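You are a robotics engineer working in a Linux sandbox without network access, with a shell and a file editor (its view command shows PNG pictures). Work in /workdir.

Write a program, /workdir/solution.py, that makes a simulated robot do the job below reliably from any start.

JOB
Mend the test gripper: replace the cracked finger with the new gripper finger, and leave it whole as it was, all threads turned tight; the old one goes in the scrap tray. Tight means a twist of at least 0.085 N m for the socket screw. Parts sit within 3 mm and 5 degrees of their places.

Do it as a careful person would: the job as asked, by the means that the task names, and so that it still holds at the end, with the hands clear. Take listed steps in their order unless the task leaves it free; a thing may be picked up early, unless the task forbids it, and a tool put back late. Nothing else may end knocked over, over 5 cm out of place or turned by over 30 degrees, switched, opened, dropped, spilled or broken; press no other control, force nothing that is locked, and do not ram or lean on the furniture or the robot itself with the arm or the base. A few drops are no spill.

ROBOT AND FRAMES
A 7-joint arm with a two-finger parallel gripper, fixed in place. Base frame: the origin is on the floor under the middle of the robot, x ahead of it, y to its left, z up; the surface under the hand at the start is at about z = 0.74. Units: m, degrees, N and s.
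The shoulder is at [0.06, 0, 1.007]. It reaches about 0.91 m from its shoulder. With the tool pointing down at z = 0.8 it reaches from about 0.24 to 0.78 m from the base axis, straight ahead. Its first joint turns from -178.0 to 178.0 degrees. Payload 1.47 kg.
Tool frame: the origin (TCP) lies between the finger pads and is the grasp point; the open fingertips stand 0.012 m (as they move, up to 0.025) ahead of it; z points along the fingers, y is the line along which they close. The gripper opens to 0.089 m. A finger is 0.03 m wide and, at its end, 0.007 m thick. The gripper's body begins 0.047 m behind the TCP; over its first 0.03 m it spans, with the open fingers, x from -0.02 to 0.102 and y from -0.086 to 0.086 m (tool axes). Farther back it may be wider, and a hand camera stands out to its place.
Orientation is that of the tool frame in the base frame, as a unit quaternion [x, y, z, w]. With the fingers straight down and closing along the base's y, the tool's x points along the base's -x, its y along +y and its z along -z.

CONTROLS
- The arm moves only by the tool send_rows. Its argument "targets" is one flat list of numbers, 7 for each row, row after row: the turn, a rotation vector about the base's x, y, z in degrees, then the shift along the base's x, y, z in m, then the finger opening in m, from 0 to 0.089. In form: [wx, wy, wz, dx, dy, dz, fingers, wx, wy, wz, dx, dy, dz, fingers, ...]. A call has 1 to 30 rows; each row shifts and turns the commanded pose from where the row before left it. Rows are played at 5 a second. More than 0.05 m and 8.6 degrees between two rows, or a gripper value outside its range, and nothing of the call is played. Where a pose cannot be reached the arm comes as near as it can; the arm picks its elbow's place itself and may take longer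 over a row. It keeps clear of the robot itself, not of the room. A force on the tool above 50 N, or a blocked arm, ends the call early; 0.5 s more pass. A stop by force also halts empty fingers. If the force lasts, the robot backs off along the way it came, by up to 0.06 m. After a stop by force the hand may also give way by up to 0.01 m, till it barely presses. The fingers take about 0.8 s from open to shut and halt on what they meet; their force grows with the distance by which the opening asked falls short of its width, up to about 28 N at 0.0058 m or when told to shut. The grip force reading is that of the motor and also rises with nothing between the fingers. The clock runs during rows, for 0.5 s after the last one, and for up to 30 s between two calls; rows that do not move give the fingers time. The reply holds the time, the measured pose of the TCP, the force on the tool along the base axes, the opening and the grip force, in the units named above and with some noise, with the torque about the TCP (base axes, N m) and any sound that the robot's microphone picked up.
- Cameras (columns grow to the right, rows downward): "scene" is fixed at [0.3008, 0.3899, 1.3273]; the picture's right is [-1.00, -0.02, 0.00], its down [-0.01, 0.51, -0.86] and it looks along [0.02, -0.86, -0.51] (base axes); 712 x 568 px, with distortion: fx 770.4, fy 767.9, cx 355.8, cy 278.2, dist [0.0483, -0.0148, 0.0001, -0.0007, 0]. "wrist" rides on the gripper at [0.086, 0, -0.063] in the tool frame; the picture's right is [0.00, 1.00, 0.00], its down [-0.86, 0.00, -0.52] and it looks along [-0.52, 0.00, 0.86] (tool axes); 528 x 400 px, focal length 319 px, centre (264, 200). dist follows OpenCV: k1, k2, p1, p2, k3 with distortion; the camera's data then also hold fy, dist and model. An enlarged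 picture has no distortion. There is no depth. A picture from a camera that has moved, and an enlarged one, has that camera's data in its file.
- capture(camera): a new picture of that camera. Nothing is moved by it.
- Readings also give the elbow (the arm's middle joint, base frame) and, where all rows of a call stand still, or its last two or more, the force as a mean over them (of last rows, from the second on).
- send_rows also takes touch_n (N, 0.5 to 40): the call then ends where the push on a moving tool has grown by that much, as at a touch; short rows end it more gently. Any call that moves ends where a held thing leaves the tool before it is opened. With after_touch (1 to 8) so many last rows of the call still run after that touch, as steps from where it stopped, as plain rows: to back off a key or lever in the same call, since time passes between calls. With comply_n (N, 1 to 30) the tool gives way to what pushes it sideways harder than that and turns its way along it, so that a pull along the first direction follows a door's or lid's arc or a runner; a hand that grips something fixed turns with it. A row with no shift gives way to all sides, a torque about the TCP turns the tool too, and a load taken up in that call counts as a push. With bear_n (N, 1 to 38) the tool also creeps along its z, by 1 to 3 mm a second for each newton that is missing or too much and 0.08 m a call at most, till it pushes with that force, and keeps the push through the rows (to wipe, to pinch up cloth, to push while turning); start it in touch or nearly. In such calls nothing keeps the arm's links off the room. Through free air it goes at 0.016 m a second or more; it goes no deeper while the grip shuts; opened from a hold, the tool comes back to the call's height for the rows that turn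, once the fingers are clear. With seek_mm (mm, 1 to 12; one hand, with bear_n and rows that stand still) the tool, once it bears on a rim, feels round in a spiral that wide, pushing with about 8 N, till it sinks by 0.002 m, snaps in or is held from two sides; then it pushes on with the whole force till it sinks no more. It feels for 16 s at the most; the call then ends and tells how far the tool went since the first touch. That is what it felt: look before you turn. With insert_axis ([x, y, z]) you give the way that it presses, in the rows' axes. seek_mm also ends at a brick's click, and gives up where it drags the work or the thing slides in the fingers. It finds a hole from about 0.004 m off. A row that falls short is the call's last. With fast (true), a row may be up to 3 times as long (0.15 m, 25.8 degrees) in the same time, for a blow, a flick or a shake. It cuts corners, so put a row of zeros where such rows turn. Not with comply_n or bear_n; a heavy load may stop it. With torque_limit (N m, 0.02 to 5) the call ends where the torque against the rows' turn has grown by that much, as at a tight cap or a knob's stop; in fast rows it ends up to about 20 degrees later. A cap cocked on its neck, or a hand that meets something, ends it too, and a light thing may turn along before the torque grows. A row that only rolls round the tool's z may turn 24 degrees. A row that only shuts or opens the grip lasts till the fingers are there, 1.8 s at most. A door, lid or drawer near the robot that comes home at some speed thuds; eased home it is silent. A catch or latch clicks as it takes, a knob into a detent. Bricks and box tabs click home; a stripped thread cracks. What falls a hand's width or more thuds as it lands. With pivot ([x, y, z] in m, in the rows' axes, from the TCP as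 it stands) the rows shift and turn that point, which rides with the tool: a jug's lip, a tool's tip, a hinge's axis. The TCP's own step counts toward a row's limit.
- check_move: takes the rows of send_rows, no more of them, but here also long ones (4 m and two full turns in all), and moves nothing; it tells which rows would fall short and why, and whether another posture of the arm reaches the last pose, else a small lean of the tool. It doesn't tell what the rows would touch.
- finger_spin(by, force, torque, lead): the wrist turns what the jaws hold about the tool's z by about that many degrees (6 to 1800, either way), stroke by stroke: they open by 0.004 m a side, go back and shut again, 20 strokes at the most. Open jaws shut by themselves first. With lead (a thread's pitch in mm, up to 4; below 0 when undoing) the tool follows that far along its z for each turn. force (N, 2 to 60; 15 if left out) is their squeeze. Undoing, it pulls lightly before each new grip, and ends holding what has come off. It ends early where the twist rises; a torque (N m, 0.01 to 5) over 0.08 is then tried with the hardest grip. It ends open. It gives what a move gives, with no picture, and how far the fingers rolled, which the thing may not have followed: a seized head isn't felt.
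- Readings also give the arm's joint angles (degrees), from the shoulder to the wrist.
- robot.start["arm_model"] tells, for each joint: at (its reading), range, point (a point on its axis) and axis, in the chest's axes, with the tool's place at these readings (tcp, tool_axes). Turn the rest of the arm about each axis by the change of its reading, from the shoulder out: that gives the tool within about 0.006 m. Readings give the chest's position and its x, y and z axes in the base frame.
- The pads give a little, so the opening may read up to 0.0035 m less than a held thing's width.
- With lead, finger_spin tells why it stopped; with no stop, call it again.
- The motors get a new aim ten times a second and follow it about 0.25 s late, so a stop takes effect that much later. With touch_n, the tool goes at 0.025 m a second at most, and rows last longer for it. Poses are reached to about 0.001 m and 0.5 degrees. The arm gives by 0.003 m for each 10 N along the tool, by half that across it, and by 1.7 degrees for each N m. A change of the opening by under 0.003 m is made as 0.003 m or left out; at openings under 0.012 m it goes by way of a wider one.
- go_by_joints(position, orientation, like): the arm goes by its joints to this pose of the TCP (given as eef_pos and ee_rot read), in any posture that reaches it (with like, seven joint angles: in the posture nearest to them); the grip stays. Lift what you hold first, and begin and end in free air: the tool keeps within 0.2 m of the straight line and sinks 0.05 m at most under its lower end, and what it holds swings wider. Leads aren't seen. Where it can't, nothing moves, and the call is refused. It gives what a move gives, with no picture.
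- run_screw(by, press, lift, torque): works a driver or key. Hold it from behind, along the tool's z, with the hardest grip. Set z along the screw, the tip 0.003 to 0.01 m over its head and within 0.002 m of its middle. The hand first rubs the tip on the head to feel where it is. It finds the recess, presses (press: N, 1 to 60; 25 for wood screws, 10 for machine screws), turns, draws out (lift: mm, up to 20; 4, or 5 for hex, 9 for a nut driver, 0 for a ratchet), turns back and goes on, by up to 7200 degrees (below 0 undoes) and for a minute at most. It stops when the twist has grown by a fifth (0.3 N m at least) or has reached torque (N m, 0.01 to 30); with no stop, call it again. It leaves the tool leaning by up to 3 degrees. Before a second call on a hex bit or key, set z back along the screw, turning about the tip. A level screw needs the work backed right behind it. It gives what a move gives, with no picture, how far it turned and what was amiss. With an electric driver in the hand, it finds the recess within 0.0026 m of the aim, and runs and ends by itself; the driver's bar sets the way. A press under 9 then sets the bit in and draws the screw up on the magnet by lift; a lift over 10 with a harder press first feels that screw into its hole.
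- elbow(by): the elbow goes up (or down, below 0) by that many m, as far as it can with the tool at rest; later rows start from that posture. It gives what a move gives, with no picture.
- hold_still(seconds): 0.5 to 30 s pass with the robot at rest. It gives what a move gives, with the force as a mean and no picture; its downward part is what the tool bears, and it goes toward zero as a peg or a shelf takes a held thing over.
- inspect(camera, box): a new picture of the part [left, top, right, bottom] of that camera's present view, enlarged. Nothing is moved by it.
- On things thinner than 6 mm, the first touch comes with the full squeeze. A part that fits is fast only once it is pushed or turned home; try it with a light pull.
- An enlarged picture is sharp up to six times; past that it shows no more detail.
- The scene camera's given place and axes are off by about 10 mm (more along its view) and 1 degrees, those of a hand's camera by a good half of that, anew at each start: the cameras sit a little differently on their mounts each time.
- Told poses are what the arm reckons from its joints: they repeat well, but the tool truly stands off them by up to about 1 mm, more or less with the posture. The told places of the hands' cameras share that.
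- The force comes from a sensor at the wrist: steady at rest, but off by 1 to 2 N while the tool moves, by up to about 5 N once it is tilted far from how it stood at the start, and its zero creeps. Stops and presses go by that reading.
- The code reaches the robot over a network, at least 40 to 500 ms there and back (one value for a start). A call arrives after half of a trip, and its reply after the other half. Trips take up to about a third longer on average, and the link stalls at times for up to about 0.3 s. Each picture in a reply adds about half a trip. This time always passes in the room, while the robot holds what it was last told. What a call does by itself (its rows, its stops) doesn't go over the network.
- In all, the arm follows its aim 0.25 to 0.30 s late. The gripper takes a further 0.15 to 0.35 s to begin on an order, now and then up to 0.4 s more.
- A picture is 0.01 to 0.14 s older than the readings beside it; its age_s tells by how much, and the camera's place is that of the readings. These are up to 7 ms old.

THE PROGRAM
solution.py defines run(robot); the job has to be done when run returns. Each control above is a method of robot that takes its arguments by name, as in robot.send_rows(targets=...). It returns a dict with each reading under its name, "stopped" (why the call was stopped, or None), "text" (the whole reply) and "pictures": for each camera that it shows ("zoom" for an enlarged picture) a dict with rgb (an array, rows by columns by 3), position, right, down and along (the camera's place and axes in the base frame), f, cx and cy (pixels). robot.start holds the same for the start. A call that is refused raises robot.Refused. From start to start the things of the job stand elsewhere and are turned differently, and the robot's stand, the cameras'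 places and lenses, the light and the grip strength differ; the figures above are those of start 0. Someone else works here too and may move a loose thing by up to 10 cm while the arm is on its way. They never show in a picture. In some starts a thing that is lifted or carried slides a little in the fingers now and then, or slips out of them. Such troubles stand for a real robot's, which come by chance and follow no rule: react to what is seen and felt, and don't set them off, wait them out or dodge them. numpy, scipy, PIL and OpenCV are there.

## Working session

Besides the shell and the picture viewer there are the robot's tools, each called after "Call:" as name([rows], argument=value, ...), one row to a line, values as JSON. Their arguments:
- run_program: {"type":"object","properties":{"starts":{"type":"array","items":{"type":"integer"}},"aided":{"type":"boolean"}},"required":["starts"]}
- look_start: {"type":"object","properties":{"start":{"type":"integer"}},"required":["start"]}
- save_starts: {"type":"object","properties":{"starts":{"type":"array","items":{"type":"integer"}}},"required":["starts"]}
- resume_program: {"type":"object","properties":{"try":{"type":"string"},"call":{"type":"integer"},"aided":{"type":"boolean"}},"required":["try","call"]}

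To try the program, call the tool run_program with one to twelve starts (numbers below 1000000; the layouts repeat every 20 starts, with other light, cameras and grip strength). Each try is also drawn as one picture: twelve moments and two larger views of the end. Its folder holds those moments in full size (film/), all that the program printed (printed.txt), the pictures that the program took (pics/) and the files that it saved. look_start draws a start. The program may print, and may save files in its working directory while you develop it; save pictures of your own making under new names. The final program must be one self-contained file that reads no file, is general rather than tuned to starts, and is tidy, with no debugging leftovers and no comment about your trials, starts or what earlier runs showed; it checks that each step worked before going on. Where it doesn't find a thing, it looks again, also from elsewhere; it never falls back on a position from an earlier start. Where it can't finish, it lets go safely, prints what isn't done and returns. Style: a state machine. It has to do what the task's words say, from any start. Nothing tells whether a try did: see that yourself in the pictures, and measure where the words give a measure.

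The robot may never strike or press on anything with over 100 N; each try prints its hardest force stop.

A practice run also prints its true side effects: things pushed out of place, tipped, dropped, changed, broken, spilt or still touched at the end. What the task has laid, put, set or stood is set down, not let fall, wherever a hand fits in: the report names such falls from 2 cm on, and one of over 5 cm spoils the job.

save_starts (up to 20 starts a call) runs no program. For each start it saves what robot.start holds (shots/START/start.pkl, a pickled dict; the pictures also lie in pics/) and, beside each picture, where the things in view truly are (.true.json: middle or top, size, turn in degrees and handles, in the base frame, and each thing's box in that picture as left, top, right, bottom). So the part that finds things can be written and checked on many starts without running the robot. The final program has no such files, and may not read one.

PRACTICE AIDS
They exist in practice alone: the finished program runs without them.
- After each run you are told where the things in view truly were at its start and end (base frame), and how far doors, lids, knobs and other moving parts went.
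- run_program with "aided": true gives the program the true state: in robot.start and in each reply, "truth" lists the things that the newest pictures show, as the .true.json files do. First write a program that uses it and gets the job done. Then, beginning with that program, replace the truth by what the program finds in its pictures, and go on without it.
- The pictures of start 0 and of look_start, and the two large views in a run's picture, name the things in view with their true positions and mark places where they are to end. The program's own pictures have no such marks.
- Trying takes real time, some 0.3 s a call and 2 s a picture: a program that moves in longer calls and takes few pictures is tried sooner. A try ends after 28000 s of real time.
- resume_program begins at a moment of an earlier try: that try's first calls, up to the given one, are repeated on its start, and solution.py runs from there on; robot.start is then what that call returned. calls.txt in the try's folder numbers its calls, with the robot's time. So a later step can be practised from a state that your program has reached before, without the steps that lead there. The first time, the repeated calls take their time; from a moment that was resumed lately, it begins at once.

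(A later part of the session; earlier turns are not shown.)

```bash
cd /workdir; ls; wc -l src/*.py; cat src/i_key.py
```

```text
__pycache__
dev
pics
runs
shots
solution.py
src
start0
    64 src/a_head.py
   128 src/b_base.py
    52 src/c_cal.py
   168 src/d_fit.py
   121 src/e_shapes.py
    70 src/f_find.py
   195 src/g_arm.py
   443 src/h_place.py
    86 src/h_zgrips.py
   161 src/i_key.py
   502 src/j_job.py
  1990 total

# ---------------------------------------------------------------- working the screws with the key

UNDO, DO_UP = 1, -1     # senses of turning, anticlockwise from above


class Driver:
    """Turns a screw stroke by stroke. Between strokes the key stands in the socket while the hand swings back."""

    def __init__(self, work, screw, sense):
        self.work, self.arm, self.screw, self.sense = work, work.arm, screw, sense
        self.top = screw.pose(0, 0, SCREW_LENGTH)
        self.loose = self.top[2] > SEAT + 0.3 * FREE
        self.low, self.high = self.offsets()
        self.turned = 0.0

    def socket(self):
        """Where the key's tip should be by now."""
        top = np.clip(self.top[2] + self.sense * self.turned / 360 * PITCH, SEAT, SEAT + FREE)
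        return np.array([*self.top[:2], top - SOCKET])

    def key_yaw(self, offset):
        """The key's heading when the tool heads some degrees off straight out."""
        return self.arm.bearing(self.top) + offset - self.work.hold.yaw

    def offsets(self):
        """The ends of the longest run of tool headings at which the key can stand upright on the screw."""
        fits, runs = self.work.fitting(HANDLE_WIDTH), [[]]
        for offset in range(-150, 151, 15):
            if fits(self.work.tool_for(Pose.flat(self.top, self.key_yaw(offset)))):
                runs[-1].append(offset)
            else:
                runs.append([])
        run = max(runs, key=len)
        if len(run) < 6:
            raise Trouble("there is no room to turn the key")
        return run[0], run[-1]

    def aim(self, yaw):
        """Brings the tip over the screw, and measures the head from there."""
        work = self.work
        work.travel(work.tool_for(Pose.flat(self.top + HOVER * UP, yaw)))
        guess = Pose(self.top - SCREW_LENGTH * UP, np.eye(3))
        screw, share = fit_shape([work.look(self.top, 0.04)], screw_shape()[:1], lambda d: guess.shifted([*d, 0]), 2, 0.002)
        if share > 0.6:
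            self.top = screw(0, 0, SCREW_LENGTH)

    def room(self, way):
        """How far the key can turn one way, in the hold in which it has been brought."""
        return min(self.high + self.arm.wrist if way > 0 else -self.arm.wrist - self.low, self.arm.wrist_room(way))

    def swing(self, degrees):
        """Turns the key about its tip while pressing it down; tells whether the twist rose."""
        pivot = self.work.held_pose().p - self.arm.pose.p
        return self.arm.twist(degrees, 7.5, bear_n=4, insert_axis=[0, 0, -1], pivot=pivot.tolist(), torque_limit=0.12)

    def feel(self):
        """Presses the key on and turns it to and fro, until it has sunk in and drives; gives how deep it is."""
        self.arm.play([(np.zeros(3), np.zeros(3))] * 4, bear_n=4, insert_axis=[0, 0, -1])
        way, depth = DO_UP if self.room(DO_UP) > 60 else UNDO, 0.0
        for _ in range(6):
            way, sunk = way if self.room(way) > 30 else -way, depth > 0.0027
            stiff = self.swing(way * min(40 if sunk else 75, self.room(way)))
            depth = self.top[2] - self.work.held_pose().p[2]
            if stiff or sunk or not 0.0006 < depth < 0.0054:
                break
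        return depth

    def enter(self):
        """Sets the key into the socket. A loose screw is at once turned as far as the hand goes."""
        work, far_end = self.work, self.low if self.sense == UNDO else self.high
        yaw = self.key_yaw(far_end if self.loose else np.clip(-self.arm.wrist, self.low, self.high))
        work.gauge_key(yaw)
        self.aim(yaw)
        for hop in HOPS[:7]:
            work.settle(Pose.flat(self.top + 0.7 * hop + 0.008 * UP, yaw))
            depth = self.feel()
            if 0.0027 < depth < 0.0054:
                if self.loose:
                    self.swing(self.sense * self.room(self.sense))
                    self.count(abs(self.arm.wrist + far_end))
                return
            self.arm.shift(0.012 * UP)
            if not -0.001 < depth < 0.0027:
                break
            work.travel(work.tool_for(Pose.flat(self.top + HOVER * UP, yaw)))
        raise Trouble(f"the key did not go into {self.screw.name}")

    def count(self, degrees):
        self.turned += degrees
        self.screw.pose = Pose(self.socket() + (SOCKET - SCREW_LENGTH) * UP, self.screw.pose.R)

    def let_go(self):
        """Leaves the key standing and raises the hand clear of it."""
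        self.work.let_go(self.work.held_pose(), OPEN)
        self.arm.move(Pose(self.socket() + (KEY_LENGTH + 0.03) * UP, tool_down(self.arm.pose.yaw)))

    def regrip(self, skew):
        """Takes hold of the handle as far back as the wrist goes; the closing jaws may turn it by up to `skew`."""
        work, arm, sense = self.work, self.arm, self.sense
        self.let_go()

        def swing_back():
            room = arm.wrist_room(-sense)
            ahead = (sense * (arm.pose.yaw - work.key.pose.yaw) - room) % 180
            back = room if ahead <= skew else room - (180 - ahead)
            if abs(back) > 3:
                arm.twist(-sense * back, 24)

        swing_back()
        key = work.see_standing_key(self.socket(), SOCKET)
        leaning = not standing(key, 3.5)
        skew = 4 if leaning else skew
        swing_back()
        upright = Pose.flat(self.socket(), key.yaw + wrap(arm.pose.yaw - key.yaw, 180))
        if leaning:
            grip = key_grip(key, wrap(arm.pose.yaw - upright.yaw))
            arm.move(grip.nudged([0, 0, 0, 0, 0, -0.03]), grip, step=0.01)
            work.grasp(work.key, HANDLE_WIDTH)
            arm.move(work.tool_for(upright), step=0.004)
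        else:
            arm.move(Pose(self.socket() + KEY_LENGTH * UP, tool_down(arm.pose.yaw)), step=0.015)
            work.key.pose = upright.nudged([0, -key.R[2, 0], 0, 0, 0, 0])
            work.grasp(work.key, HANDLE_WIDTH)
        self.turned += sense * wrap(upright.yaw - key.yaw)

    def stroke(self, degrees, per_row, limit):
        """Turns by so much at most, as far as the wrist goes; tells whether the twist rose by `limit` before."""
        wrist, degrees = self.arm.wrist, min(degrees, self.arm.wrist_room(self.sense))
        stiff = self.arm.twist(self.sense * degrees, per_row, bear_n=3, torque_limit=limit)
        self.count(abs(self.arm.wrist - wrist) * self.arm.gearing)
        return stiff

    def undo(self):
        """Runs the screw out; tells whether it is free.

        A screw that is nearly free would not hold the key up. So the last stroke begins well before that, and the key
        is not let go at all in a screw that was found loose.
        """
        needed = (SEAT + FREE - self.top[2]) / PITCH * 360 + 50
        while self.turned < needed and not self.loose:
            self.regrip(26)
            room = self.arm.wrist_room(UNDO)
            if self.stroke(max(20, room - 180) if 0 < needed - self.turned - room < 180 else room, 24, 0.6):
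                raise Trouble(f"{self.screw.name} does not turn")
        return self.turned >= needed

    def do_up(self):
        """Runs the screw in, more gently near its seat, and then pulls it tight."""
        brisk = (self.top[2] - SEAT) / PITCH * 360 - 450
        while self.turned < brisk + 1800:
            early = self.turned < brisk
            self.regrip(26 if early else 4)
            if self.stroke(360, 24 if early else 12, 0.12):
                for _ in range(8):
                    if abs(self.arm.torque[2]) < TIGHT and self.arm.wrist_room(self.sense) > 0:
                        self.arm.twist(self.sense * 4, 4)
                if abs(self.arm.torque[2]) >= TIGHT:
                    self.arm.twist(-self.sense * 6, 6)
                    return True
        raise Trouble(f"{self.screw.name} does not come tight")
```

```bash
cd /workdir; cat src/j_job.py
```

```text
# ---------------------------------------------------------------- the job

# Where the lettering is in the tool frame, and the tool's heading (from straight out) and pitch.
CALIBRATION_VIEWS = (((0.04, 0, 0.12), 0, 10), ((0.04, 0.06, 0.12), 0, 10), ((0.04, -0.06, 0.12), 0, 10),
                     ((0, 0, 0.11), 85, 25), ((0, 0, 0.10), 85, 0), ((0, 0, 0.05), 0, 0),
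                     ((0, 0, 0.09), -85, 0), ((0.04, 0.02, 0.11), -85, 25))
FINGER_SLIDES = list(product((-0.003, 0, 0.003), (0, 0.004, 0.008), (0, -6, 6)))


class Job(Workplace):
    """The state machine. Each state is a method that returns the next one; plan picks it from how things stand."""

    def run(self):
        state, troubles = self.find_gripper, Counter()
        for _ in range(400):
            name = state.__name__
            try:
                state = state()
                troubles[name] = 0
            except (Trouble, self.robot.Refused) as trouble:
                print(f"{name}: {trouble}")
                if isinstance(trouble, Dropped):
                    self.note_drop()
                troubles[name] += 4 if isinstance(trouble, Bumped) else 1
                state = None if troubles[name] > 9 else self.plan if self.old.pose else state
            if state is None:
                break
        self.clear_hand()
        print("\n".join(f"not done: {what}" for what in self.left_to_do()) or "done")

    def note_drop(self):
        thing = self.held
        thing.lose(self.held_pose().p)
        if thing.fall is SCREW_FALL:
            thing.place = "slipped"
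        self.held = self.arm.held_width = None

    def plan(self):
        if self.held is self.key:
            if self.arm.held_width != HANDLE_WIDTH:
                return self.stow_key
            if self.screws_that_are("seated", "started"):
                return self.undo if self.screws_that_are("seated") else self.tighten
            return self.stow_key
        if self.held:
            return {self.old: self.scrap_old, self.new: self.fit_new}.get(self.held, self.insert_screw)
        if self.first_that_is("slipped"):
            return self.empty_hand
        if abs(self.arm.upper_arm) > 70:
            return self.unwind
        if self.first_that_is("unknown"):
            return self.check_thing
        if self.first_that_is("astray"):
            return self.fetch_new if self.first_that_is("astray") is self.new else self.fetch_stray
        if self.new.place == "bench" and not self.handy(self.fitting(FINGER_WIDTH + PLAY, self.new), self.new.pose):
            return self.turn_new
        if self.screws_that_are("seated", "started"):
            return self.take_key
        if self.screws_that_are("free"):
            return self.take_screw
        if self.old.place == "channel":
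            return self.take_old
        return self.take_new if self.new.place == "bench" else self.finish

    def first_that_is(self, place):
        return first(self.things, lambda thing: thing.place == place)

    def left_to_do(self):
        goals = [(self.old, "tray", "is not in the scrap tray"), (self.new, "channel", "is not fitted"),
                 *((screw, "tight", "is not tight in the new finger") for screw in self.screws.values()),
                 (self.key, "block", "is not back in its block")]
        return [f"{thing.name} {words}" for thing, place, words in goals if thing.place != place]

    def unwind(self):
        high = Pose(self.frame(-0.03, -0.03, 0.25), tool_down(self.frame.yaw))
        self.spread(OPEN)
        self.arm.shift(max(0.0, high.p[2] - self.arm.pose.p[2]) * UP + (high.p - self.arm.pose.p) * [0.4, 0.4, 0])
        self.arm.unwind(high)
        return self.plan

    # ---- getting to know the bench

    def find_gripper(self):
        scene = View(self.robot.capture(camera="scene")["pictures"]["scene"])
        rough, score = search([scene], GRIPPER_MARKS, [0.3, 0], 0.8, 0.012)
        if score < 0.35:
            self.arm.unwind(Pose(turn(UP, 25) @ self.arm.pose.p, tool_down(self.arm.bearing(self.arm.pose.p) + 25)))
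            raise Trouble("the test gripper is not to be seen")
        self.arm.unwind(Pose(rough(-0.05, 0, 0.34), tool_down(rough.yaw)))
        self.arm.move(Pose(rough(-0.05, 0, 0.31), tool_down(rough.yaw, 28)))
        self.gripper.pose, score = search([self.look()], GRIPPER_MARKS, rough.p, 0.15, 0.006)
        if score < 0.45:
            raise Trouble("the test gripper is not where it seemed")
        self.leaflet.pose = self.frame
        return self.calibrate

    def calibrate(self):
        """Works out how the hand's camera sits, from views of the lettering on the test gripper."""
        lettering, views = Pose(self.frame(0.052, 0.034, 0.052), self.frame.R), []
        for ahead, yaw, pitch in CALIBRATION_VIEWS:
            self.travel(holding(lettering.p, ahead, self.arm.bearing(lettering.p) + yaw, pitch))
            views.append(self.look())
        self.eye.error, lettering, misfit = fit_mount(views, lettering)
        self.gripper.pose = Pose.flat(lettering(-0.052, -0.034, 0) * [1, 1, 0] + BENCH * UP, self.frame.yaw)
        if misfit > 0.0008:
            raise Trouble("the views of the lettering do not agree")
        return self.survey

    def survey(self):
        self.earlier = views = self.overview()
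        plate, share = self.fit_flat(views, self.gripper.shape, self.frame, 0.005)
        if share < 0.4:
            raise Trouble("the test gripper's plate cannot be made out")
        self.gripper.pose = Pose(self.frame.p, plate.R)
        for thing in (self.tray, self.block, self.new):
            self.find(thing, views)
        sightings = [[along_sight(eye, tip, SEAT - SCREW_LENGTH).p for eye, tip in sights]
                     for sights in self.sight_screws().values()]
        from_each_side = np.mean(sightings, 0)
        middle = from_each_side.mean(0)
        self.eye.error[3:] += (middle - from_each_side[-1]) @ self.eye.pose.R
        self.gripper.pose = Pose([*middle[:2], BENCH], self.frame.R)
        self.old.pose = self.seat
        for x, screw in self.screws.items():
            screw.pose = Pose(self.frame(x, 0, SEAT - SCREW_LENGTH - BENCH), self.frame.R)
        return self.plan

    def sight_screws(self):
        """Looks at the screws in the test gripper from two sides; gives for each its (camera, tip) from either."""
        middle = self.frame(0, 0, SEAT - BENCH)
        sights = {x: [] for x in self.screws_that_are("seated", "free", "started", "tight")}
        for side in sorted((-90, 90), key=lambda side: side * self.arm.wrist):
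            self.travel(holding(middle, (0, 0, 0.13), self.frame.yaw + side))
            view = self.look(middle, 0.06)
            for x in sights:
                screw, guess = self.screws[x], Pose(self.frame(x, 0, SEAT - SCREW_LENGTH - BENCH + FREE / 2), self.frame.R)
                places = [lambda d, hop=hop: guess.shifted([*(d + hop), 0]) for hop in product((-0.003, 0, 0.003), repeat=2)]
                tip, share = fit_best([view], screw_shape()[:1], places, 2, 0.002)
                if share < 0.5:
                    if self.old.pose:
                        screw.lose()
                    raise Trouble(f"{screw.name} cannot be made out")
                sights[x].append((view.pose.p - (SCREW_LENGTH - HEAD / 2) * UP, tip))
        return sights

    def measure_screws(self):
        """Finds where the screws in the test gripper are; gives how far each stands above its seat."""
        rises = {}
        for x, sights in self.sight_screws().items():
            seated, free = (np.array([along_sight(*sight, SEAT - SCREW_LENGTH + z).p for sight in sights]) for z in (0, FREE))
            apart, closing = np.diff(seated, axis=0)[0], np.diff(free - seated, axis=0)[0]
            share = -apart @ closing / (closing @ closing)
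            self.screws[x].pose = Pose(np.mean(seated + share * (free - seated), 0), self.frame.R)
            rises[x] = share * FREE
        return rises

    # ---- the key

    def tipped(self, pose, hold, fits):
        """An upright pose of the key, tipped towards the robot by as little as lets a hold reach it, or None."""
        axis = turn(UP, self.arm.bearing(pose.p) - 90)[:, 0]
        return first((Pose(pose.p, turn(axis, tilt) @ pose.R) for tilt in range(0, 13, 2)), lambda pose: fits(pose * hold.inverse()))

    def stow_pose(self, hold):
        """An upright pose of the key in its block that a hold reaches, or None.

        Held by the handle, the key goes in as it stood; held by the shaft, as nearly so as the arm allows.
        """
        fits, rest = self.fitting(HANDLE_WIDTH + PLAY, self.key), self.key_at_rest()
        skews = [0] if abs(hold.R[1, 1]) > 0.7 else [0] + [side * skew for skew in range(15, 91, 15) for side in (1, -1)]

        def swing(pose):
            return abs(wrap((pose * hold.inverse()).yaw - self.arm.bearing(rest.p)) + self.arm.wrist)

        poses = [pose for skew in skews
                 for pose in sorted((Pose.flat(rest.p, rest.yaw + skew + flip) for flip in (0, 180)), key=swing)]
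        return first(poses, lambda pose: all(self.tipped(pose.shifted(z * UP), hold, fits) for z in (0.002, 0.016, 0.037, 0.045))
                     and first(handle_grips(pose, 0), lambda grip: fits(grip, grip.shifted(0.04 * UP))))

    def take_key(self):
        def grip():
            fits = self.fitting(HANDLE_WIDTH + PLAY, self.key)
            return sure(first(handle_grips(self.key.pose, self.frame.yaw), lambda pose: fits(pose, pose.shifted(0.05 * UP))))

        if self.screws_that_are("started"):
            self.measure_screws()
        self.spread(OPEN)
        self.travel(grip().shifted(0.05 * UP))
        self.confirm(self.block, (0, 0, BLOCK_TOP), 0.15)
        self.see_standing_key(self.key_at_rest().p, BLOCK_TOP - KEY_REST)
        self.take(self.key, grip(), HANDLE_WIDTH)
        self.arm.shift(self.key.pose.R[:, 2] * 0.036, step=0.01)
        return self.plan

    def undo(self):
        return self.drive(UNDO, Driver.undo, "seated", "free")

    def tighten(self):
        return self.drive(DO_UP, Driver.do_up, "started", "tight")

    def drive(self, sense, run_through, before, after):
        driver = Driver(self, self.screws[self.screws_that_are(before)[0]], sense)
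        driver.enter()
        if run_through(driver):
            driver.screw.place = after
        self.arm.shift(0.015 * UP, step=0.005)
        return self.plan

    def stow_key(self):
        def over(height):
            return sure(self.tipped(rest.shifted(height * UP), self.hold, fits))

        depth, by_handle = BLOCK_TOP - KEY_REST, self.arm.held_width == HANDLE_WIDTH
        rest, fits = sure(self.stow_pose(self.hold)), self.fitting(HANDLE_WIDTH + PLAY, self.key)
        if by_handle:
            self.travel(self.tool_for(over(0.045).shifted(-0.016 * self.block.pose.R[:, 0])))
            self.confirm(self.block, (0, 0, BLOCK_TOP), 0.15)
            self.see_held_key()
            rest = Pose(self.key_at_rest().p, rest.R)
        mouth = over(depth + HOVER).shifted(-HOVER * UP)
        self.travel(self.tool_for(mouth.shifted(HOVER * UP)))
        if not self.sink(mouth, 0.007, 7 if by_handle else 19):
            self.arm.shift(0.012 * UP)
            if not by_handle:
                self.set_aside()
            raise Trouble("the key did not go into its block")
        aside = (self.held_pose().p - mouth.p) * [1, 1, 0]
        self.arm.move(*(self.tool_for(over(z).shifted(aside)) for z in (0.016, 0.002)), step=0.003, touch=5)
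        self.release(rest)
        return self.plan

    # ---- the screws

    def take_screw(self):
        self.glance()
        for x, rise in self.measure_screws().items():
            if rise < FREE * 0.3:
                self.screws[x].place = "seated"
                raise Trouble(f"{self.screws[x].name} is still in its thread")
        x = self.screws_that_are("free")[0]
        screw = self.screws[x]
        self.take(screw, screw_grip(self.seat, x).shifted((screw.pose.p - self.seat(x, 0, 0)) * [1, 1, 0]), HEAD_WIDTH)
        self.lift(0.016, "seated")
        return self.plan

    def hole_of(self, screw):
        return first(self.screws, lambda x: self.screws[x] is screw)

    def mouth_for(self, screw, hold):
        """The pose in which a screw enters its hole in the new finger from a hold, or None."""
        upright = hold.R[2, 2] < -0.999
        fits = self.fitting(HEAD_WIDTH, screw, *[self.new] * int(upright), room=ROOM / 2)
        ahead = self.new.pose.yaw - hold.inverse().yaw
        poses = [Pose.flat(self.new.pose(self.hole_of(screw), 0, TANG), ahead + skew)
                 for skew in ((0, 180) if upright else sorted(range(-180, 180, 15), key=abs))]
        return first(poses, lambda pose: fits(*(pose.shifted(z * UP) * hold.inverse() for z in (-0.007, 0.03))))

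    def insert_screw(self):
        screw, upright = self.held, self.hold.R[2, 2] < -0.999
        mouth = sure(self.mouth_for(screw, self.hold))
        aside = [self.tool_for(mouth.shifted(self.new.pose.R @ [-0.005, y, z])) for z in (0.024, 0.04) for y in (-0.025, 0.025)]
        self.travel(first(aside, self.fitting(HEAD_WIDTH)) or aside[-1])
        self.confirm(self.new, (-0.02, 0, TANG), 0.13)
        if upright:
            self.see_held_screw()
        mouth = sure(self.mouth_for(screw, self.hold))
        self.travel(self.tool_for(mouth.shifted((HOVER + 0.011) * UP)))
        if not self.sink(mouth, TANG, 7 if upright else 19):
            self.arm.shift(0.012 * UP)
            if not upright:
                self.set_aside()
            raise Trouble(f"{screw.name} did not go into the new finger")
        self.confirm(self.new, (-0.02, 0, TANG), 0.13, measure=False)
        self.release(mouth.shifted(-TANG * UP))
        return self.plan

    def see_held_screw(self):
        """Measures the held screw. One camera cannot tell a slide from an offset, but an offset can only be small."""
        view = self.eye.look(self.held_pose().p, 0.04)
        seen = self.fit_held([view], self.slid([(x, 0, 0) for x in (0, -0.003, 0.003)]), (0.05, 20), 0.003)
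        eye = self.arm.pose.local(view.pose.p)
        share = (np.clip(seen.p[0], self.hold.p[0] - 0.001, self.hold.p[0] + 0.001) - eye[0]) / (seen.p - eye)[0]
        self.hold = Pose((eye + share * (seen.p - eye)) * [1, 0, 1], self.hold.R)

    # ---- the fingers

    def take_old(self):
        self.glance()
        self.take(self.old, finger_grip(self.seat), FINGER_WIDTH)
        self.lift(0.015)
        return self.plan

    def tray_pose(self, hold):
        """A pose of the cracked finger in the tray that a hold reaches, or None."""
        fits = self.fitting(FINGER_WIDTH + PLAY, self.tray)
        yaw = self.frame.yaw + wrap(self.tray.pose.yaw - self.frame.yaw, 180)
        poses = [self.old.lying(self.tray.pose(0, 0, 0.003), yaw + flip, roll) for roll in (0, 90, 180, 270) for flip in (0, 180)]
        poses.sort(key=lambda pose: abs(wrap((pose * hold.inverse()).yaw - self.frame.yaw)))
        return first(poses, lambda pose: abs((pose * hold.inverse()).R[2, 1]) < 0.3
                     and fits(*(pose.shifted(z * UP) * hold.inverse() for z in (0, 0.05))))

    def scrap_old(self):
        self.travel(self.tool_for(sure(self.tray_pose(self.hold)).shifted(0.045 * UP)))
        self.confirm(self.tray, (0, 0, 0.02), 0.25)
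        self.lay(sure(self.tray_pose(self.hold)))
        return self.plan

    @staticmethod
    def handy(fits, finger):
        """Whether the new finger, lying so, can be given its screws and be picked up for fitting."""
        grips = [finger_grip(finger), finger_grip(finger).shifted(0.06 * UP), *(screw_grip(finger, x) for x in HOLES)]
        return standing(finger, 5) and fits(*grips)

    def turn_new(self):
        """Lays the new finger where it is handy."""
        grip, _, _ = sure(next(self.access(self.new)(finger_grips(self.new.pose)), None))
        self.travel(grip.shifted(0.05 * UP))
        self.confirm(self.new, (-0.03, 0, TANG), 0.17)
        self.lay_anew(self.new, finger_grips(self.new.pose), partial(self.handy, self.fitting(FINGER_WIDTH + PLAY, self.new)))
        return self.plan

    def take_new(self):
        self.glance()
        self.travel(finger_grip(self.new.pose).shifted(0.06 * UP))
        self.confirm(self.new, (-0.03, 0, TANG), 0.17)
        self.take(self.new, finger_grip(self.new.pose), FINGER_WIDTH)
        self.lift(0.015)
        return self.plan

    def fit_new(self):
        self.new.shape = finger_shape("blue", HOLES, hang=FREE)
        self.travel(self.tool_for(Pose(self.seat(-0.01, -0.05, 0.02), self.seat.R)))
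        views = [self.eye.look(), self.eye.look(self.held_pose().p, 0.09)]
        hold = self.fit_held(views, self.slid(FINGER_SLIDES), (0.05, 0.05), 0.003)
        if np.abs(hold(self.new.corners) - self.hold(self.new.corners)).max() > 0.0025:
            self.hold = Pose(hold.p * [1, 0, 1], hold.R)
        above = Pose(self.seat(-0.001, 0, 0), self.seat.R)
        self.travel(self.tool_for(above.shifted((FREE + HOVER) * UP)))
        self.settle(above.shifted((FREE + HOVER) * UP))
        self.arm.shift(-(FREE + HOVER + 0.006) * UP, step=0.003, touch=3)
        if self.held_pose().p[2] > self.seat.p[2] + 0.012:
            self.arm.shift(0.01 * UP)
            raise Trouble("the new finger did not go into its channel")
        self.press_home()
        return self.plan

    def press_home(self):
        """Works the held new finger down into its channel and up to the end stop, and lets go."""
        if self.held_pose().p[2] > self.seat.p[2] + 0.0015:
            wiggle = [(0, 1), (0, -1), (0, -1), (-1, 0), (0, 1), (0, 1), (0, -1), (1, 0), (0, 0)]
            self.arm.play([(np.zeros(3), self.seat.R[:, :2] @ step * 0.0006) for step in wiggle for _ in range(2)],
                          bear_n=5, insert_axis=[0, 0, -1])
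        self.arm.shift(0.003 * self.seat.R[:, 0], step=0.001, touch=3)
        self.new.shape = finger_shape("blue", self.screws_that_are("new finger"))
        self.release(self.seat)

    # ---- checking what has been set down, and fetching what has fallen

    def check_thing(self):
        """Finds a thing that has left the hand, and names its place."""
        thing = self.first_that_is("unknown")
        self.locate(thing)
        name_place = {self.key: self.key_place, self.old: self.old_place, self.new: self.new_place}
        thing.place = name_place.get(thing, self.screw_place)(thing)
        return self.plan

    def key_place(self, key):
        rest = self.key_at_rest()
        skew = wrap(key.pose.yaw - rest.yaw, 180)
        if standing(key.pose, 15) and np.linalg.norm(key.pose.p - rest.p) < 0.015 and abs(skew) < 20:
            key.pose = Pose.flat(rest.p, rest.yaw + skew)
            return "block"
        return "astray"

    def old_place(self, old):
        corners = self.tray.pose.local(old.pose(old.corners))
        return "tray" if np.all(np.abs(corners[:, :2]) < (0.078, 0.053)) and corners[:, 2].mean() < 0.025 else "astray"

    def new_place(self, new):
        """A finger that has been handled may have lost its screws, so those are checked next."""
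        new.shape = finger_shape("blue")
        for x in self.screws_that_are("new finger"):
            self.screws[x].pose = new.pose * Pose.flat([x, 0, 0], 0)
            self.screws[x].lose()
        if np.abs(new.pose(new.corners) - self.seat(new.corners)).max() < 0.0025 and standing(new.pose, 4):
            new.pose = self.seat
            return "channel"
        if standing(new.pose, 4) and new.pose.p[2] < BENCH + 0.0025:
            new.pose = Pose.flat([*new.pose.p[:2], BENCH], new.pose.yaw)
            return "bench"
        return "astray"

    def screw_place(self, screw):
        def inside(finger):
            head = finger.pose.local(screw.pose(0, 0, SCREW_LENGTH - HEAD / 2))
            upright = finger.pose.R[:, 2] @ screw.pose.R[:, 2] > 0.9
            return upright and np.hypot(head[0] - x, head[1]) < 0.006 and head[2] < TANG + SCREW_LENGTH - HEAD - 0.001

        x = self.hole_of(screw)
        if self.old.place == "channel" and inside(self.old):
            return "free"
        if not inside(self.new):
            return "astray"
        if self.new.place == "channel":
            return "started"
        screw.pose, self.new.shape = None, finger_shape("blue", self.screws_that_are("new finger") + [x])
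        return "new finger"

    def empty_hand(self):
        """A screw that has slipped may still lie on top of the shut pads, so they open close over a free spot."""
        screw = self.first_that_is("slipped")
        way_up, fits = self.way_up(screw), self.fitting(HEAD_WIDTH + SNUG, screw)
        spots = self.free_spots(screw, way_up)
        spots.sort(key=lambda spot: not way_up(screw.lying(*spot[:2], -spot[2])))
        tool = sure(first((holding(point, (0, 0, FINGERTIP), yaw + side) for point, yaw, _ in spots for side in (90, -90)), fits))
        self.travel(tool.shifted(0.015 * UP))
        self.arm.shift(-0.02 * UP, step=0.003, touch=3)
        self.arm.shift(0.002 * UP)
        self.arm.open(HEAD_WIDTH + 0.003)
        self.robot.hold_still(seconds=1.0)
        self.arm.open(HEAD_WIDTH + SNUG)
        self.arm.shift(0.03 * UP)
        screw.lose(tool.p)
        return self.plan

    def way_up(self, thing):
        """Gives a function that finds for a stray thing's pose a grip from which it can go on to its place, or None."""
        grips, goal = {self.old: (finger_grips, self.tray_pose), self.key: (raising_key_grips, self.stow_pose)}.get(
            thing, (raising_screw_grips, partial(self.mouth_for, thing)))
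        access = self.access(thing)
        return lambda pose: first(access(grips(pose)), lambda grip: goal(grip[0].inverse() * pose))

    def fetch_new(self):
        """Presses the new finger home if it is nearly in its channel, else lays it on the bench, more nearly upright."""
        new, fits = self.new, self.fitting(FINGER_WIDTH + PLAY, self.new)
        if np.linalg.norm(new.pose.p - self.seat.p) < 0.007 and np.linalg.norm(turn_between(new.pose.R, self.seat.R)) < 15:
            self.take(new, finger_grip(self.seat).shifted(0.003 * UP), FINGER_WIDTH)
            self.press_home()
        elif standing(new.pose, 135):
            self.lay_anew(new, finger_grips(new.pose), partial(self.handy, fits))
        else:
            self.lay_anew(new, finger_grips(new.pose), lambda rest: standing(rest, 135) and fits(finger_grip(rest)))
        return self.plan

    def fetch_stray(self):
        """Picks up a thing that lies astray. If no grip on it is of use, it is first laid so that there is one."""
        thing = self.first_that_is("astray")
        if thing is not self.old and not standing(thing.pose, 45):
            thing.pose = levelled(thing.pose)
        way_up = self.way_up(thing)
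        grip = way_up(thing.pose) if thing.fumbles < 2 else None
        if grip:
            self.take(thing, *grip)
            self.lift(0.015)
        else:
            thing.pose = thing.pose if thing is self.old else levelled(thing.pose)
            grips = {self.old: finger_grips, self.key: moving_key_grips}.get(thing, moving_screw_grips)
            self.lay_anew(thing, grips(thing.pose), way_up)
        return self.plan

    def lay_anew(self, thing, grips, good):
        """Moves a thing to a free spot where it lies `good`. Each fumble passes over some of the grips."""
        grips, spots = list(self.access(thing)(grips)), self.free_spots(thing, good)
        skip = 3 * thing.fumbles % max(1, len(grips))
        for grip in grips[skip:] + grips[:skip]:
            poses = self.laying(thing, grip[0].inverse() * thing.pose, grip[1], spots)
            if poses:
                self.take(thing, *grip)
                self.lift(0.015)
                return self.lay(*poses)
        raise Trouble(f"the hand cannot get at {thing.name}")

    def set_aside(self):
        """Lays the held thing on a free spot."""
        self.lay(*sure(self.laying(self.held, self.hold, self.arm.held_width, self.free_spots(self.held))))

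    # ---- the end

    def finish(self):
        for x, rise in self.measure_screws().items():
            if rise > 0.0012:
                self.screws[x].place = "started"
                raise Trouble(f"{self.screws[x].name} is not down on its seat")

    def clear_hand(self):
        """Sets down whatever the hand still holds, and raises it."""
        try:
            if self.held:
                self.set_aside()
            self.arm.shift(0.03 * UP)
            if self.frame:
                self.travel(Pose(self.frame(-0.08, 0, 0.28), tool_down(self.frame.yaw)))
        except (Trouble, self.robot.Refused) as trouble:
            print(f"clear_hand: {trouble}")
            if self.held and not isinstance(trouble, Dropped):
                self.arm.shift(-0.2 * UP, step=0.005, touch=3)
                self.release(self.held_pose())


def run(robot):
    Job(robot).run()
```

```bash
cd /workdir; cat src/a_head.py src/b_base.py src/g_arm.py
```

```text
"""Mends the test gripper: its cracked finger is swapped for the new one.

Both screws are undone with the hex key and moved over into the new finger, the cracked finger goes into the scrap
tray, the new one is laid in its channel, and the screws are turned tight. Lengths are in m, angles in degrees.
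"""
from collections import Counter, namedtuple
from functools import cache, partial
from itertools import islice, product

import cv2
import numpy as np
from scipy.optimize import least_squares
from scipy.spatial import ConvexHull
from scipy.spatial.transform import Rotation

BENCH = 0.74            # height of the bench top
BENCH_EDGE = -0.21      # how far the bench surely reaches in front of the test gripper's screws
WALL = -0.32            # how far it is surely free to their right, where a wall stands
CHANNEL = 0.028         # floor of the finger's channel, over the bench
TANG = 0.010            # thickness of a finger where the screws go through it
HOLES = (-0.013, 0.013)  # where they do, along the finger
FINGER_WIDTH = 0.020
SCREW_LENGTH, HEAD, HEAD_WIDTH, SHANK_WIDTH = 0.021, 0.006, 0.010, 0.006
SOCKET = 0.0037         # how deep the key goes into a screw
PITCH = 0.001
THREAD = 1800           # a screw's turn from seated to free
KEY_LENGTH = 0.093      # from the tip to the middle of the handle
HANDLE_LENGTH, HANDLE_WIDTH, HANDLE_HEIGHT, SHAFT_WIDTH = 0.056, 0.016, 0.018, 0.005
KEY_REST = 0.006        # the tip's height when the key stands in its block
BLOCK_TOP, KEY_HOLE = 0.032, 0.026
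TIGHT = 0.2             # N m, well above the twist that is asked for
OPEN, SHUT = 0.089, 0.0
FINGERTIP = 0.025       # ahead of the TCP, with the hand nearly shut
PAD = 0.015             # half the width of a pad
PLAY, SNUG = 0.015, 0.007   # how much wider than a thing the hand opens for it: as a rule, and at the least
ROOM = 0.004            # the hand keeps this far from the sides of things
HOVER = 0.011           # a held thing stays this far over things until it is lowered by feel
BACK_OFF = 0.003
WRIST_LIMIT, WRIST_RADIUS = 170, 0.06
WRIST_BACK, STRETCH = 0.269, 0.722   # the wrist lies this far behind the TCP, and this far from the shoulder at most
SEAT = BENCH + CHANNEL + TANG + HEAD    # top of a seated screw
FREE = THREAD / 360 * PITCH             # how much higher a free one stands


class Trouble(Exception):
    """A step did not go as planned."""


class Dropped(Trouble):
    """The thing in the hand is gone."""


class Bumped(Trouble):
    """The arm has run into something."""


def first(candidates, test):
    return next((candidate for candidate in candidates if test(candidate)), None)


def sure(choice):
    if choice is None:
        raise Trouble("the hand cannot get there")
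    return choice

# ---------------------------------------------------------------- geometry

UP = np.array([0.0, 0.0, 1.0])


def unit(v):
    return np.asarray(v, float) / np.linalg.norm(v)


def turn(axis, degrees):
    """Rotation matrix about an axis."""
    return Rotation.from_rotvec(unit(axis) * degrees, degrees=True).as_matrix()


def turn_between(start, end):
    """Rotation vector, in degrees, from one orientation to another."""
    return Rotation.from_matrix(end @ start.T).as_rotvec(degrees=True)


def heading(v):
    return float(np.degrees(np.arctan2(v[1], v[0])))


def wrap(degrees, period=360.0):
    return (degrees + period / 2) % period - period / 2


def tool_down(yaw, pitch=0.0):
    """Fingers down, tool x heading along yaw; a pitch above 0 swings the fingers towards that heading."""
    return turn(UP, yaw) @ np.diag([1.0, -1.0, -1.0]) @ turn([0, 1, 0], pitch)


class Pose:
    """A place p and an orientation R; called with points of its own frame, it gives them in the outer one."""

    def __init__(self, p, R):
        self.p, self.R = np.array(p, float), np.array(R, float)

    @classmethod
    def flat(cls, p, yaw):
        return cls(p, turn(UP, yaw))

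    def __call__(self, *points):
        return np.asarray(points if len(points) == 3 else points[0], float) @ self.R.T + self.p

    def __mul__(self, inner):
        return Pose(self(inner.p), self.R @ inner.R)

    def inverse(self):
        return Pose(-self.p @ self.R, self.R.T)

    def local(self, points):
        return (np.asarray(points, float) - self.p) @ self.R

    def shifted(self, by):
        return Pose(self.p + by, self.R)

    def nudged(self, six):
        """Turned (radians) and shifted in its own axes."""
        return self * Pose(six[3:6], Rotation.from_rotvec(six[:3]).as_matrix())

    @property
    def yaw(self):
        return heading(self.R[:, 0])


def holding(point, ahead, yaw, pitch=0.0):
    """The tool's pose that brings a point of the tool frame to a point of the room."""
    R = tool_down(yaw, pitch)
    return Pose(point - R @ ahead, R)


class View:
    """A picture with its camera."""

    def __init__(self, picture, mount_error=np.zeros(6)):
        self.rgb = np.ascontiguousarray(picture["rgb"]).astype(np.float32)
        self.f = float(picture["f"])
        self.centre = np.array([picture["cx"], picture["cy"]], float)
        axes = np.column_stack([picture["right"], picture["down"], picture["along"]])
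        self.told = Pose(picture["position"], Rotation.from_matrix(axes).as_matrix())
        self.pose = self.told.nudged(mount_error)
        self.screens = []       # solids that hide what is behind them
        self.earlier = None     # an earlier view from the same place

    def project(self, points):
        q = self.pose.local(points)
        return q[..., :2] / np.maximum(q[..., 2:], 1e-3) * self.f + self.centre

    def ray(self, pixels):
        q = (np.asarray(pixels, float) - self.centre) / self.f
        return np.concatenate([q, np.ones(q.shape[:-1] + (1,))], -1) @ self.pose.R.T

    def on_level(self, pixels, z):
        ray = self.ray(pixels)
        return self.pose.p + ray * (z - self.pose.p[2]) / ray[..., 2:]

    def shows(self, points):
        """Which points lie in the picture, and not behind a screen."""
        pixels = self.project(points)
        inside = np.all((pixels > 3) & (pixels < np.array(self.rgb.shape[1::-1]) - 4), axis=-1)
        for part in self.screens:
            inside &= ~part.hides(points, self.pose.p)
        return inside

    def sample(self, points, image=None):
        return sample(self.rgb if image is None else image, self.project(points))


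def sample(image, pixels):
    """Values of an image at a two-dimensional array of pixels."""
    pixels = pixels.astype(np.float32)
    return cv2.remap(image, pixels[..., 0], pixels[..., 1], cv2.INTER_LINEAR, borderMode=cv2.BORDER_CONSTANT)


def level_grid(frame, half, step):
    """Points on a frame's xy plane, laid out as a picture: columns along its x, rows along its y."""
    x, y = (np.arange(-round(h / step), round(h / step) + 1) * step for h in half)
    return frame(np.stack(np.broadcast_arrays(x[None, :], y[:, None], 0.0), -1))


def grey(rgb):
    return rgb @ np.float32([0.3, 0.5, 0.2])


def blur(image, sigma):
    return cv2.GaussianBlur(image, (0, 0), sigma)

# ---------------------------------------------------------------- the arm and its camera

class Arm:
    """Moves the tool. Raises when a move ends in a way that was not asked for."""

    def __init__(self, robot):
        self.robot, start, model = robot, robot.start, robot.start["arm_model"]
        chest = Pose(start["chest position"], np.transpose(start["chest axes"]))
        self.joints = list(zip(chest(np.array(model["point"])), np.array(model["axis"]) @ chest.R.T, model["at"]))
        self.limits, self.shoulder = np.transpose(model["range"]), np.array([*self.joints[0][0][:2], self.joints[1][0][2]])
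        self.home = chest * Pose(model["tcp"], Rotation.from_matrix(np.transpose(model["tool_axes"])).as_matrix())
        self.opening = min(OPEN, start["finger_gap"])
        self.held_width = None
        self.gearing = 1.0      # the tool's turn for each degree of the wrist; the elbow makes up the rest
        self.note(start)

    def note(self, reply, aim=None):
        """Takes in a reply. Rows start from the commanded pose, so that is kept track of beside the measured one."""
        self.pose = Pose(reply["eef_pos"], Rotation.from_quat(reply["ee_rot"]).as_matrix())
        self.force, self.torque = np.array(reply["ft_force"]), np.array(reply["wrist_torque"])
        self.gap, self.elbow = reply["finger_gap"], np.array(reply["elbow"])
        self.upper_arm, self.wrist = reply["joint angles"][2], reply["joint angles"][6]
        if aim is None or np.linalg.norm(aim.p - self.pose.p) > 0.0015:
            self.aim = self.pose
        else:
            halfway = Rotation.from_rotvec(turn_between(aim.R, self.pose.R) / 2, degrees=True).as_matrix()
            self.aim = Pose((aim.p + self.pose.p) / 2, halfway @ aim.R)

    def play(self, steps, **options):
        """Plays steps of (turn, shift); tells whether a stop that was asked for ended them."""
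        if len(steps) > 30:
            return self.play(steps[:30], **options) or self.play(steps[30:], **options)
        targets = [float(value) for spin, shift in steps for value in (*spin, *shift, self.opening)]
        reply, aim = self.robot.send_rows(targets=targets, **options), self.aim
        for spin, shift in steps:
            aim = Pose(aim.p + shift, Rotation.from_rotvec(spin, degrees=True).as_matrix() @ aim.R)
        stop = reply["stopped"] or ""
        self.note(reply, None if stop or "bear_n" in options else aim)
        if self.held_width and ("left the tool" in stop or self.gap < self.held_width - 0.0035):
            raise Dropped("it slipped out of the fingers")
        if "out of reach" in reply["text"]:
            raise Trouble("a pose was out of reach")
        if stop and "asked" not in stop:
            raise Bumped(stop)
        return bool(stop)

    def bearing(self, point):
        return heading(np.asarray(point) - self.shoulder)

    def within_reach(self, pose):
        """A pose, drawn in towards the robot if the arm is too short for it."""
        wrist = pose(0, 0, -WRIST_BACK) - self.shoulder
        outward, beyond = unit(wrist * [1, 1, 0]), np.hypot(*wrist[:2]) - np.sqrt(STRETCH ** 2 - wrist[2] ** 2)
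        if beyond < -0.04:
            return pose
        nearer = (pose.shifted(-by * outward) for by in max(0.0, beyond) + np.arange(0, 0.05, 0.004))
        return first(nearer, lambda pose: self.posture(pose.shifted(0.002 * outward)) is not None) or pose

    def path(self, start, goal, step):
        """Poses along a straight line, one for each row; the wrist turns the way that keeps it in its range."""
        swing = wrap(goal.yaw - start.yaw)
        if abs(swing) > 8:
            before, after = self.bearing(start.p), self.bearing(goal.p)
            wound = self.wrist if start is self.aim else 0
            swing = wrap(after - before) - wrap(after - goal.yaw) + wound + wrap(before - start.yaw - wound)
        lean = turn(UP, -start.yaw) @ start.R
        tilt = turn_between(lean, turn(UP, -goal.yaw) @ goal.R)
        rows = max(np.linalg.norm(goal.p - start.p) / step, (abs(swing) + np.linalg.norm(tilt)) / 7.5, 1)
        poses = [Pose(start.p + share * (goal.p - start.p), turn(UP, start.yaw + share * swing)
                      @ Rotation.from_rotvec(share * tilt, degrees=True).as_matrix() @ lean)
                 for share in np.linspace(0, 1, int(np.ceil(rows)) + 1)]
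        return [self.within_reach(pose) for pose in poses]

    def move(self, *goals, step=0.03, touch=None):
        """Goes straight from pose to pose; with touch (N), tells whether it met something on the way."""
        poses = [self.aim]
        for goal in goals:
            poses += self.path(poses[-1], goal, step)[1:]
        steps = [(turn_between(a.R, b.R), b.p - a.p) for a, b in zip(poses, poses[1:])]
        return self.play(steps, **({"touch_n": touch} if touch else {}))

    def shift(self, by, step=0.02, touch=None):
        return self.move(self.aim.shifted(by), step=step, touch=touch)

    def probe(self, aside, down):
        """Steps aside, goes down to a touch, and backs off it."""
        rows, still = int(down / 0.003) + 1, np.zeros(3)
        steps = [(still, aside)] + [(still, -down / rows * UP)] * rows + [(still, BACK_OFF * UP)]
        return self.play(steps, touch_n=3, after_touch=1)

    def settle(self, goal, point=(0, 0, 0)):
        """Goes to a pose nearby, bringing a point of the tool frame as exactly as the joints' steps allow."""
        self.move(goal, step=0.02)
        for _ in range(4):
            miss = (goal(point) - self.pose(point)) * [1, 1, 0]
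            if np.linalg.norm(miss) < 0.0005:
                break
            self.shift(0.7 * miss)

    def twist(self, degrees, per_row, **options):
        """Turns about the vertical, anticlockwise from above; rows over 8 degrees need an upright tool."""
        rows, wrist = int(np.ceil(abs(degrees) / per_row)) or 1, self.wrist
        axis = UP if per_row <= 8 else -self.aim.R[:, 2]
        stopped = self.play([(axis * degrees / rows, np.zeros(3))] * rows, **options)
        if abs(self.wrist - wrist) > 140 and not stopped:
            self.gearing = float(np.clip(abs(degrees / (self.wrist - wrist)), 1, 1.08))
        return stopped

    def wrist_room(self, sense):
        """How far the tool can still turn, anticlockwise (+1) or clockwise (-1)."""
        return (WRIST_LIMIT + sense * self.wrist) * self.gearing

    def grip(self, width):
        """Shuts the hand; tells whether it then holds something of that width."""
        self.opening = SHUT
        self.play([(np.zeros(3), np.zeros(3))])
        self.held_width = width if -0.003 < self.gap - width < 0.002 else None
        return self.held_width is not None

    def open(self, opening):
        self.opening, self.held_width = opening, None
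        if abs(self.gap - opening) > 0.003:
            self.play([(np.zeros(3), np.zeros(3))])

    def raise_elbow(self):
        """Brings the elbow back up if it has wandered to the side; the tool stays."""
        side = unit(np.cross(UP, self.pose(0, 0, -WRIST_BACK) - self.shoulder))
        if abs((self.elbow - self.shoulder) @ side) > 0.05:
            self.note(self.robot.elbow(by=0.3))

    def unwind(self, goal):
        """Goes to a pose high over the bench, ending with the elbow up and the forearm untwisted."""
        self.play([(np.zeros(3), (goal.p - self.aim.p) / 20)] * 20)
        bearing = self.bearing(goal.p)
        like = [bearing, 0.0, 0.0, 105.0, 0.0, 75.0, wrap(bearing - goal.yaw)]
        self.note(self.robot.go_by_joints(position=goal.p.tolist(), like=like,
                                          orientation=Rotation.from_matrix(goal.R).as_quat().tolist()))

    def posture(self, goal):
        """Joint angles that reach a pose with the elbow up, or None."""
        bearing = self.bearing(goal.p)
        angles = np.array([bearing, 10, 0, 115, 0, 55, wrap(bearing - goal.yaw)])
        ease = np.array([1, 1, 0.1, 1, 1, 1, 1])
        for _ in range(25):
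            link, axes = Pose(np.zeros(3), np.eye(3)), []
            for (point, axis, zero), angle in zip(self.joints, angles):
                axes.append((link(point), link.R @ axis))
                swing = turn(axis, angle - zero)
                link = link * Pose(point - swing @ point, swing)
            tool = link * self.home
            miss = np.r_[goal.p - tool.p, 0.3 * np.radians(turn_between(tool.R, goal.R))]
            if np.linalg.norm(miss) < 0.0005:
                return angles
            slopes = np.column_stack([np.r_[np.cross(axis, tool.p - point), 0.3 * axis] for point, axis in axes]) * ease
            change = np.degrees(slopes.T @ np.linalg.solve(slopes @ slopes.T + 1e-4 * np.eye(6), miss)) * ease
            angles = np.clip(angles + change * min(1, 25 / np.abs(change).max()), *self.limits)
        return None

    def reaches(self, *goals):
        """Whether the poses can be taken with some reach to spare and the wrist well away from lying straight."""
        for goal in goals:
            angles = self.posture(goal.shifted(turn(UP, self.bearing(goal.p)) @ [0.006, 0, 0]))
            if angles is None or angles[5] < 10 or abs(angles[4]) > 75 or abs(angles[6]) > WRIST_LIMIT - 1:
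                return False
        return True


class Eye:
    """The hand's camera."""

    def __init__(self, robot, arm):
        self.robot, self.arm = robot, arm
        self.whole = View(robot.start["pictures"]["wrist"])
        self.mount = arm.pose.inverse() * self.whole.told
        self.error = np.zeros(6)

    @property
    def pose(self):
        return (self.arm.pose * self.mount).nudged(self.error)

    def look(self, at=None, width=None):
        """A new view: the whole picture, or an enlarged one that spans `width` at a point."""
        if at is None:
            picture = self.robot.capture(camera="wrist")["pictures"]["wrist"]
        else:
            self.whole.pose = self.pose
            full = np.array(self.whole.rgb.shape[1::-1])
            size = full * np.clip(width / self.whole.pose.local(at)[2] * self.whole.f / full[0], 1 / 6, 0.95)
            corner = np.clip(self.whole.project(at) - size / 2, 0, full - size)
            frame = [int(value) for value in (*corner, *(corner + size))]
            picture = self.robot.inspect(camera="wrist", box=frame)["pictures"]["zoom"]
        view = View(picture, self.error)
        view.screens = [Part(None, self.arm.pose(corners)) for corners in hand_shape(self.arm.gap)[:6]]
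        return view
```

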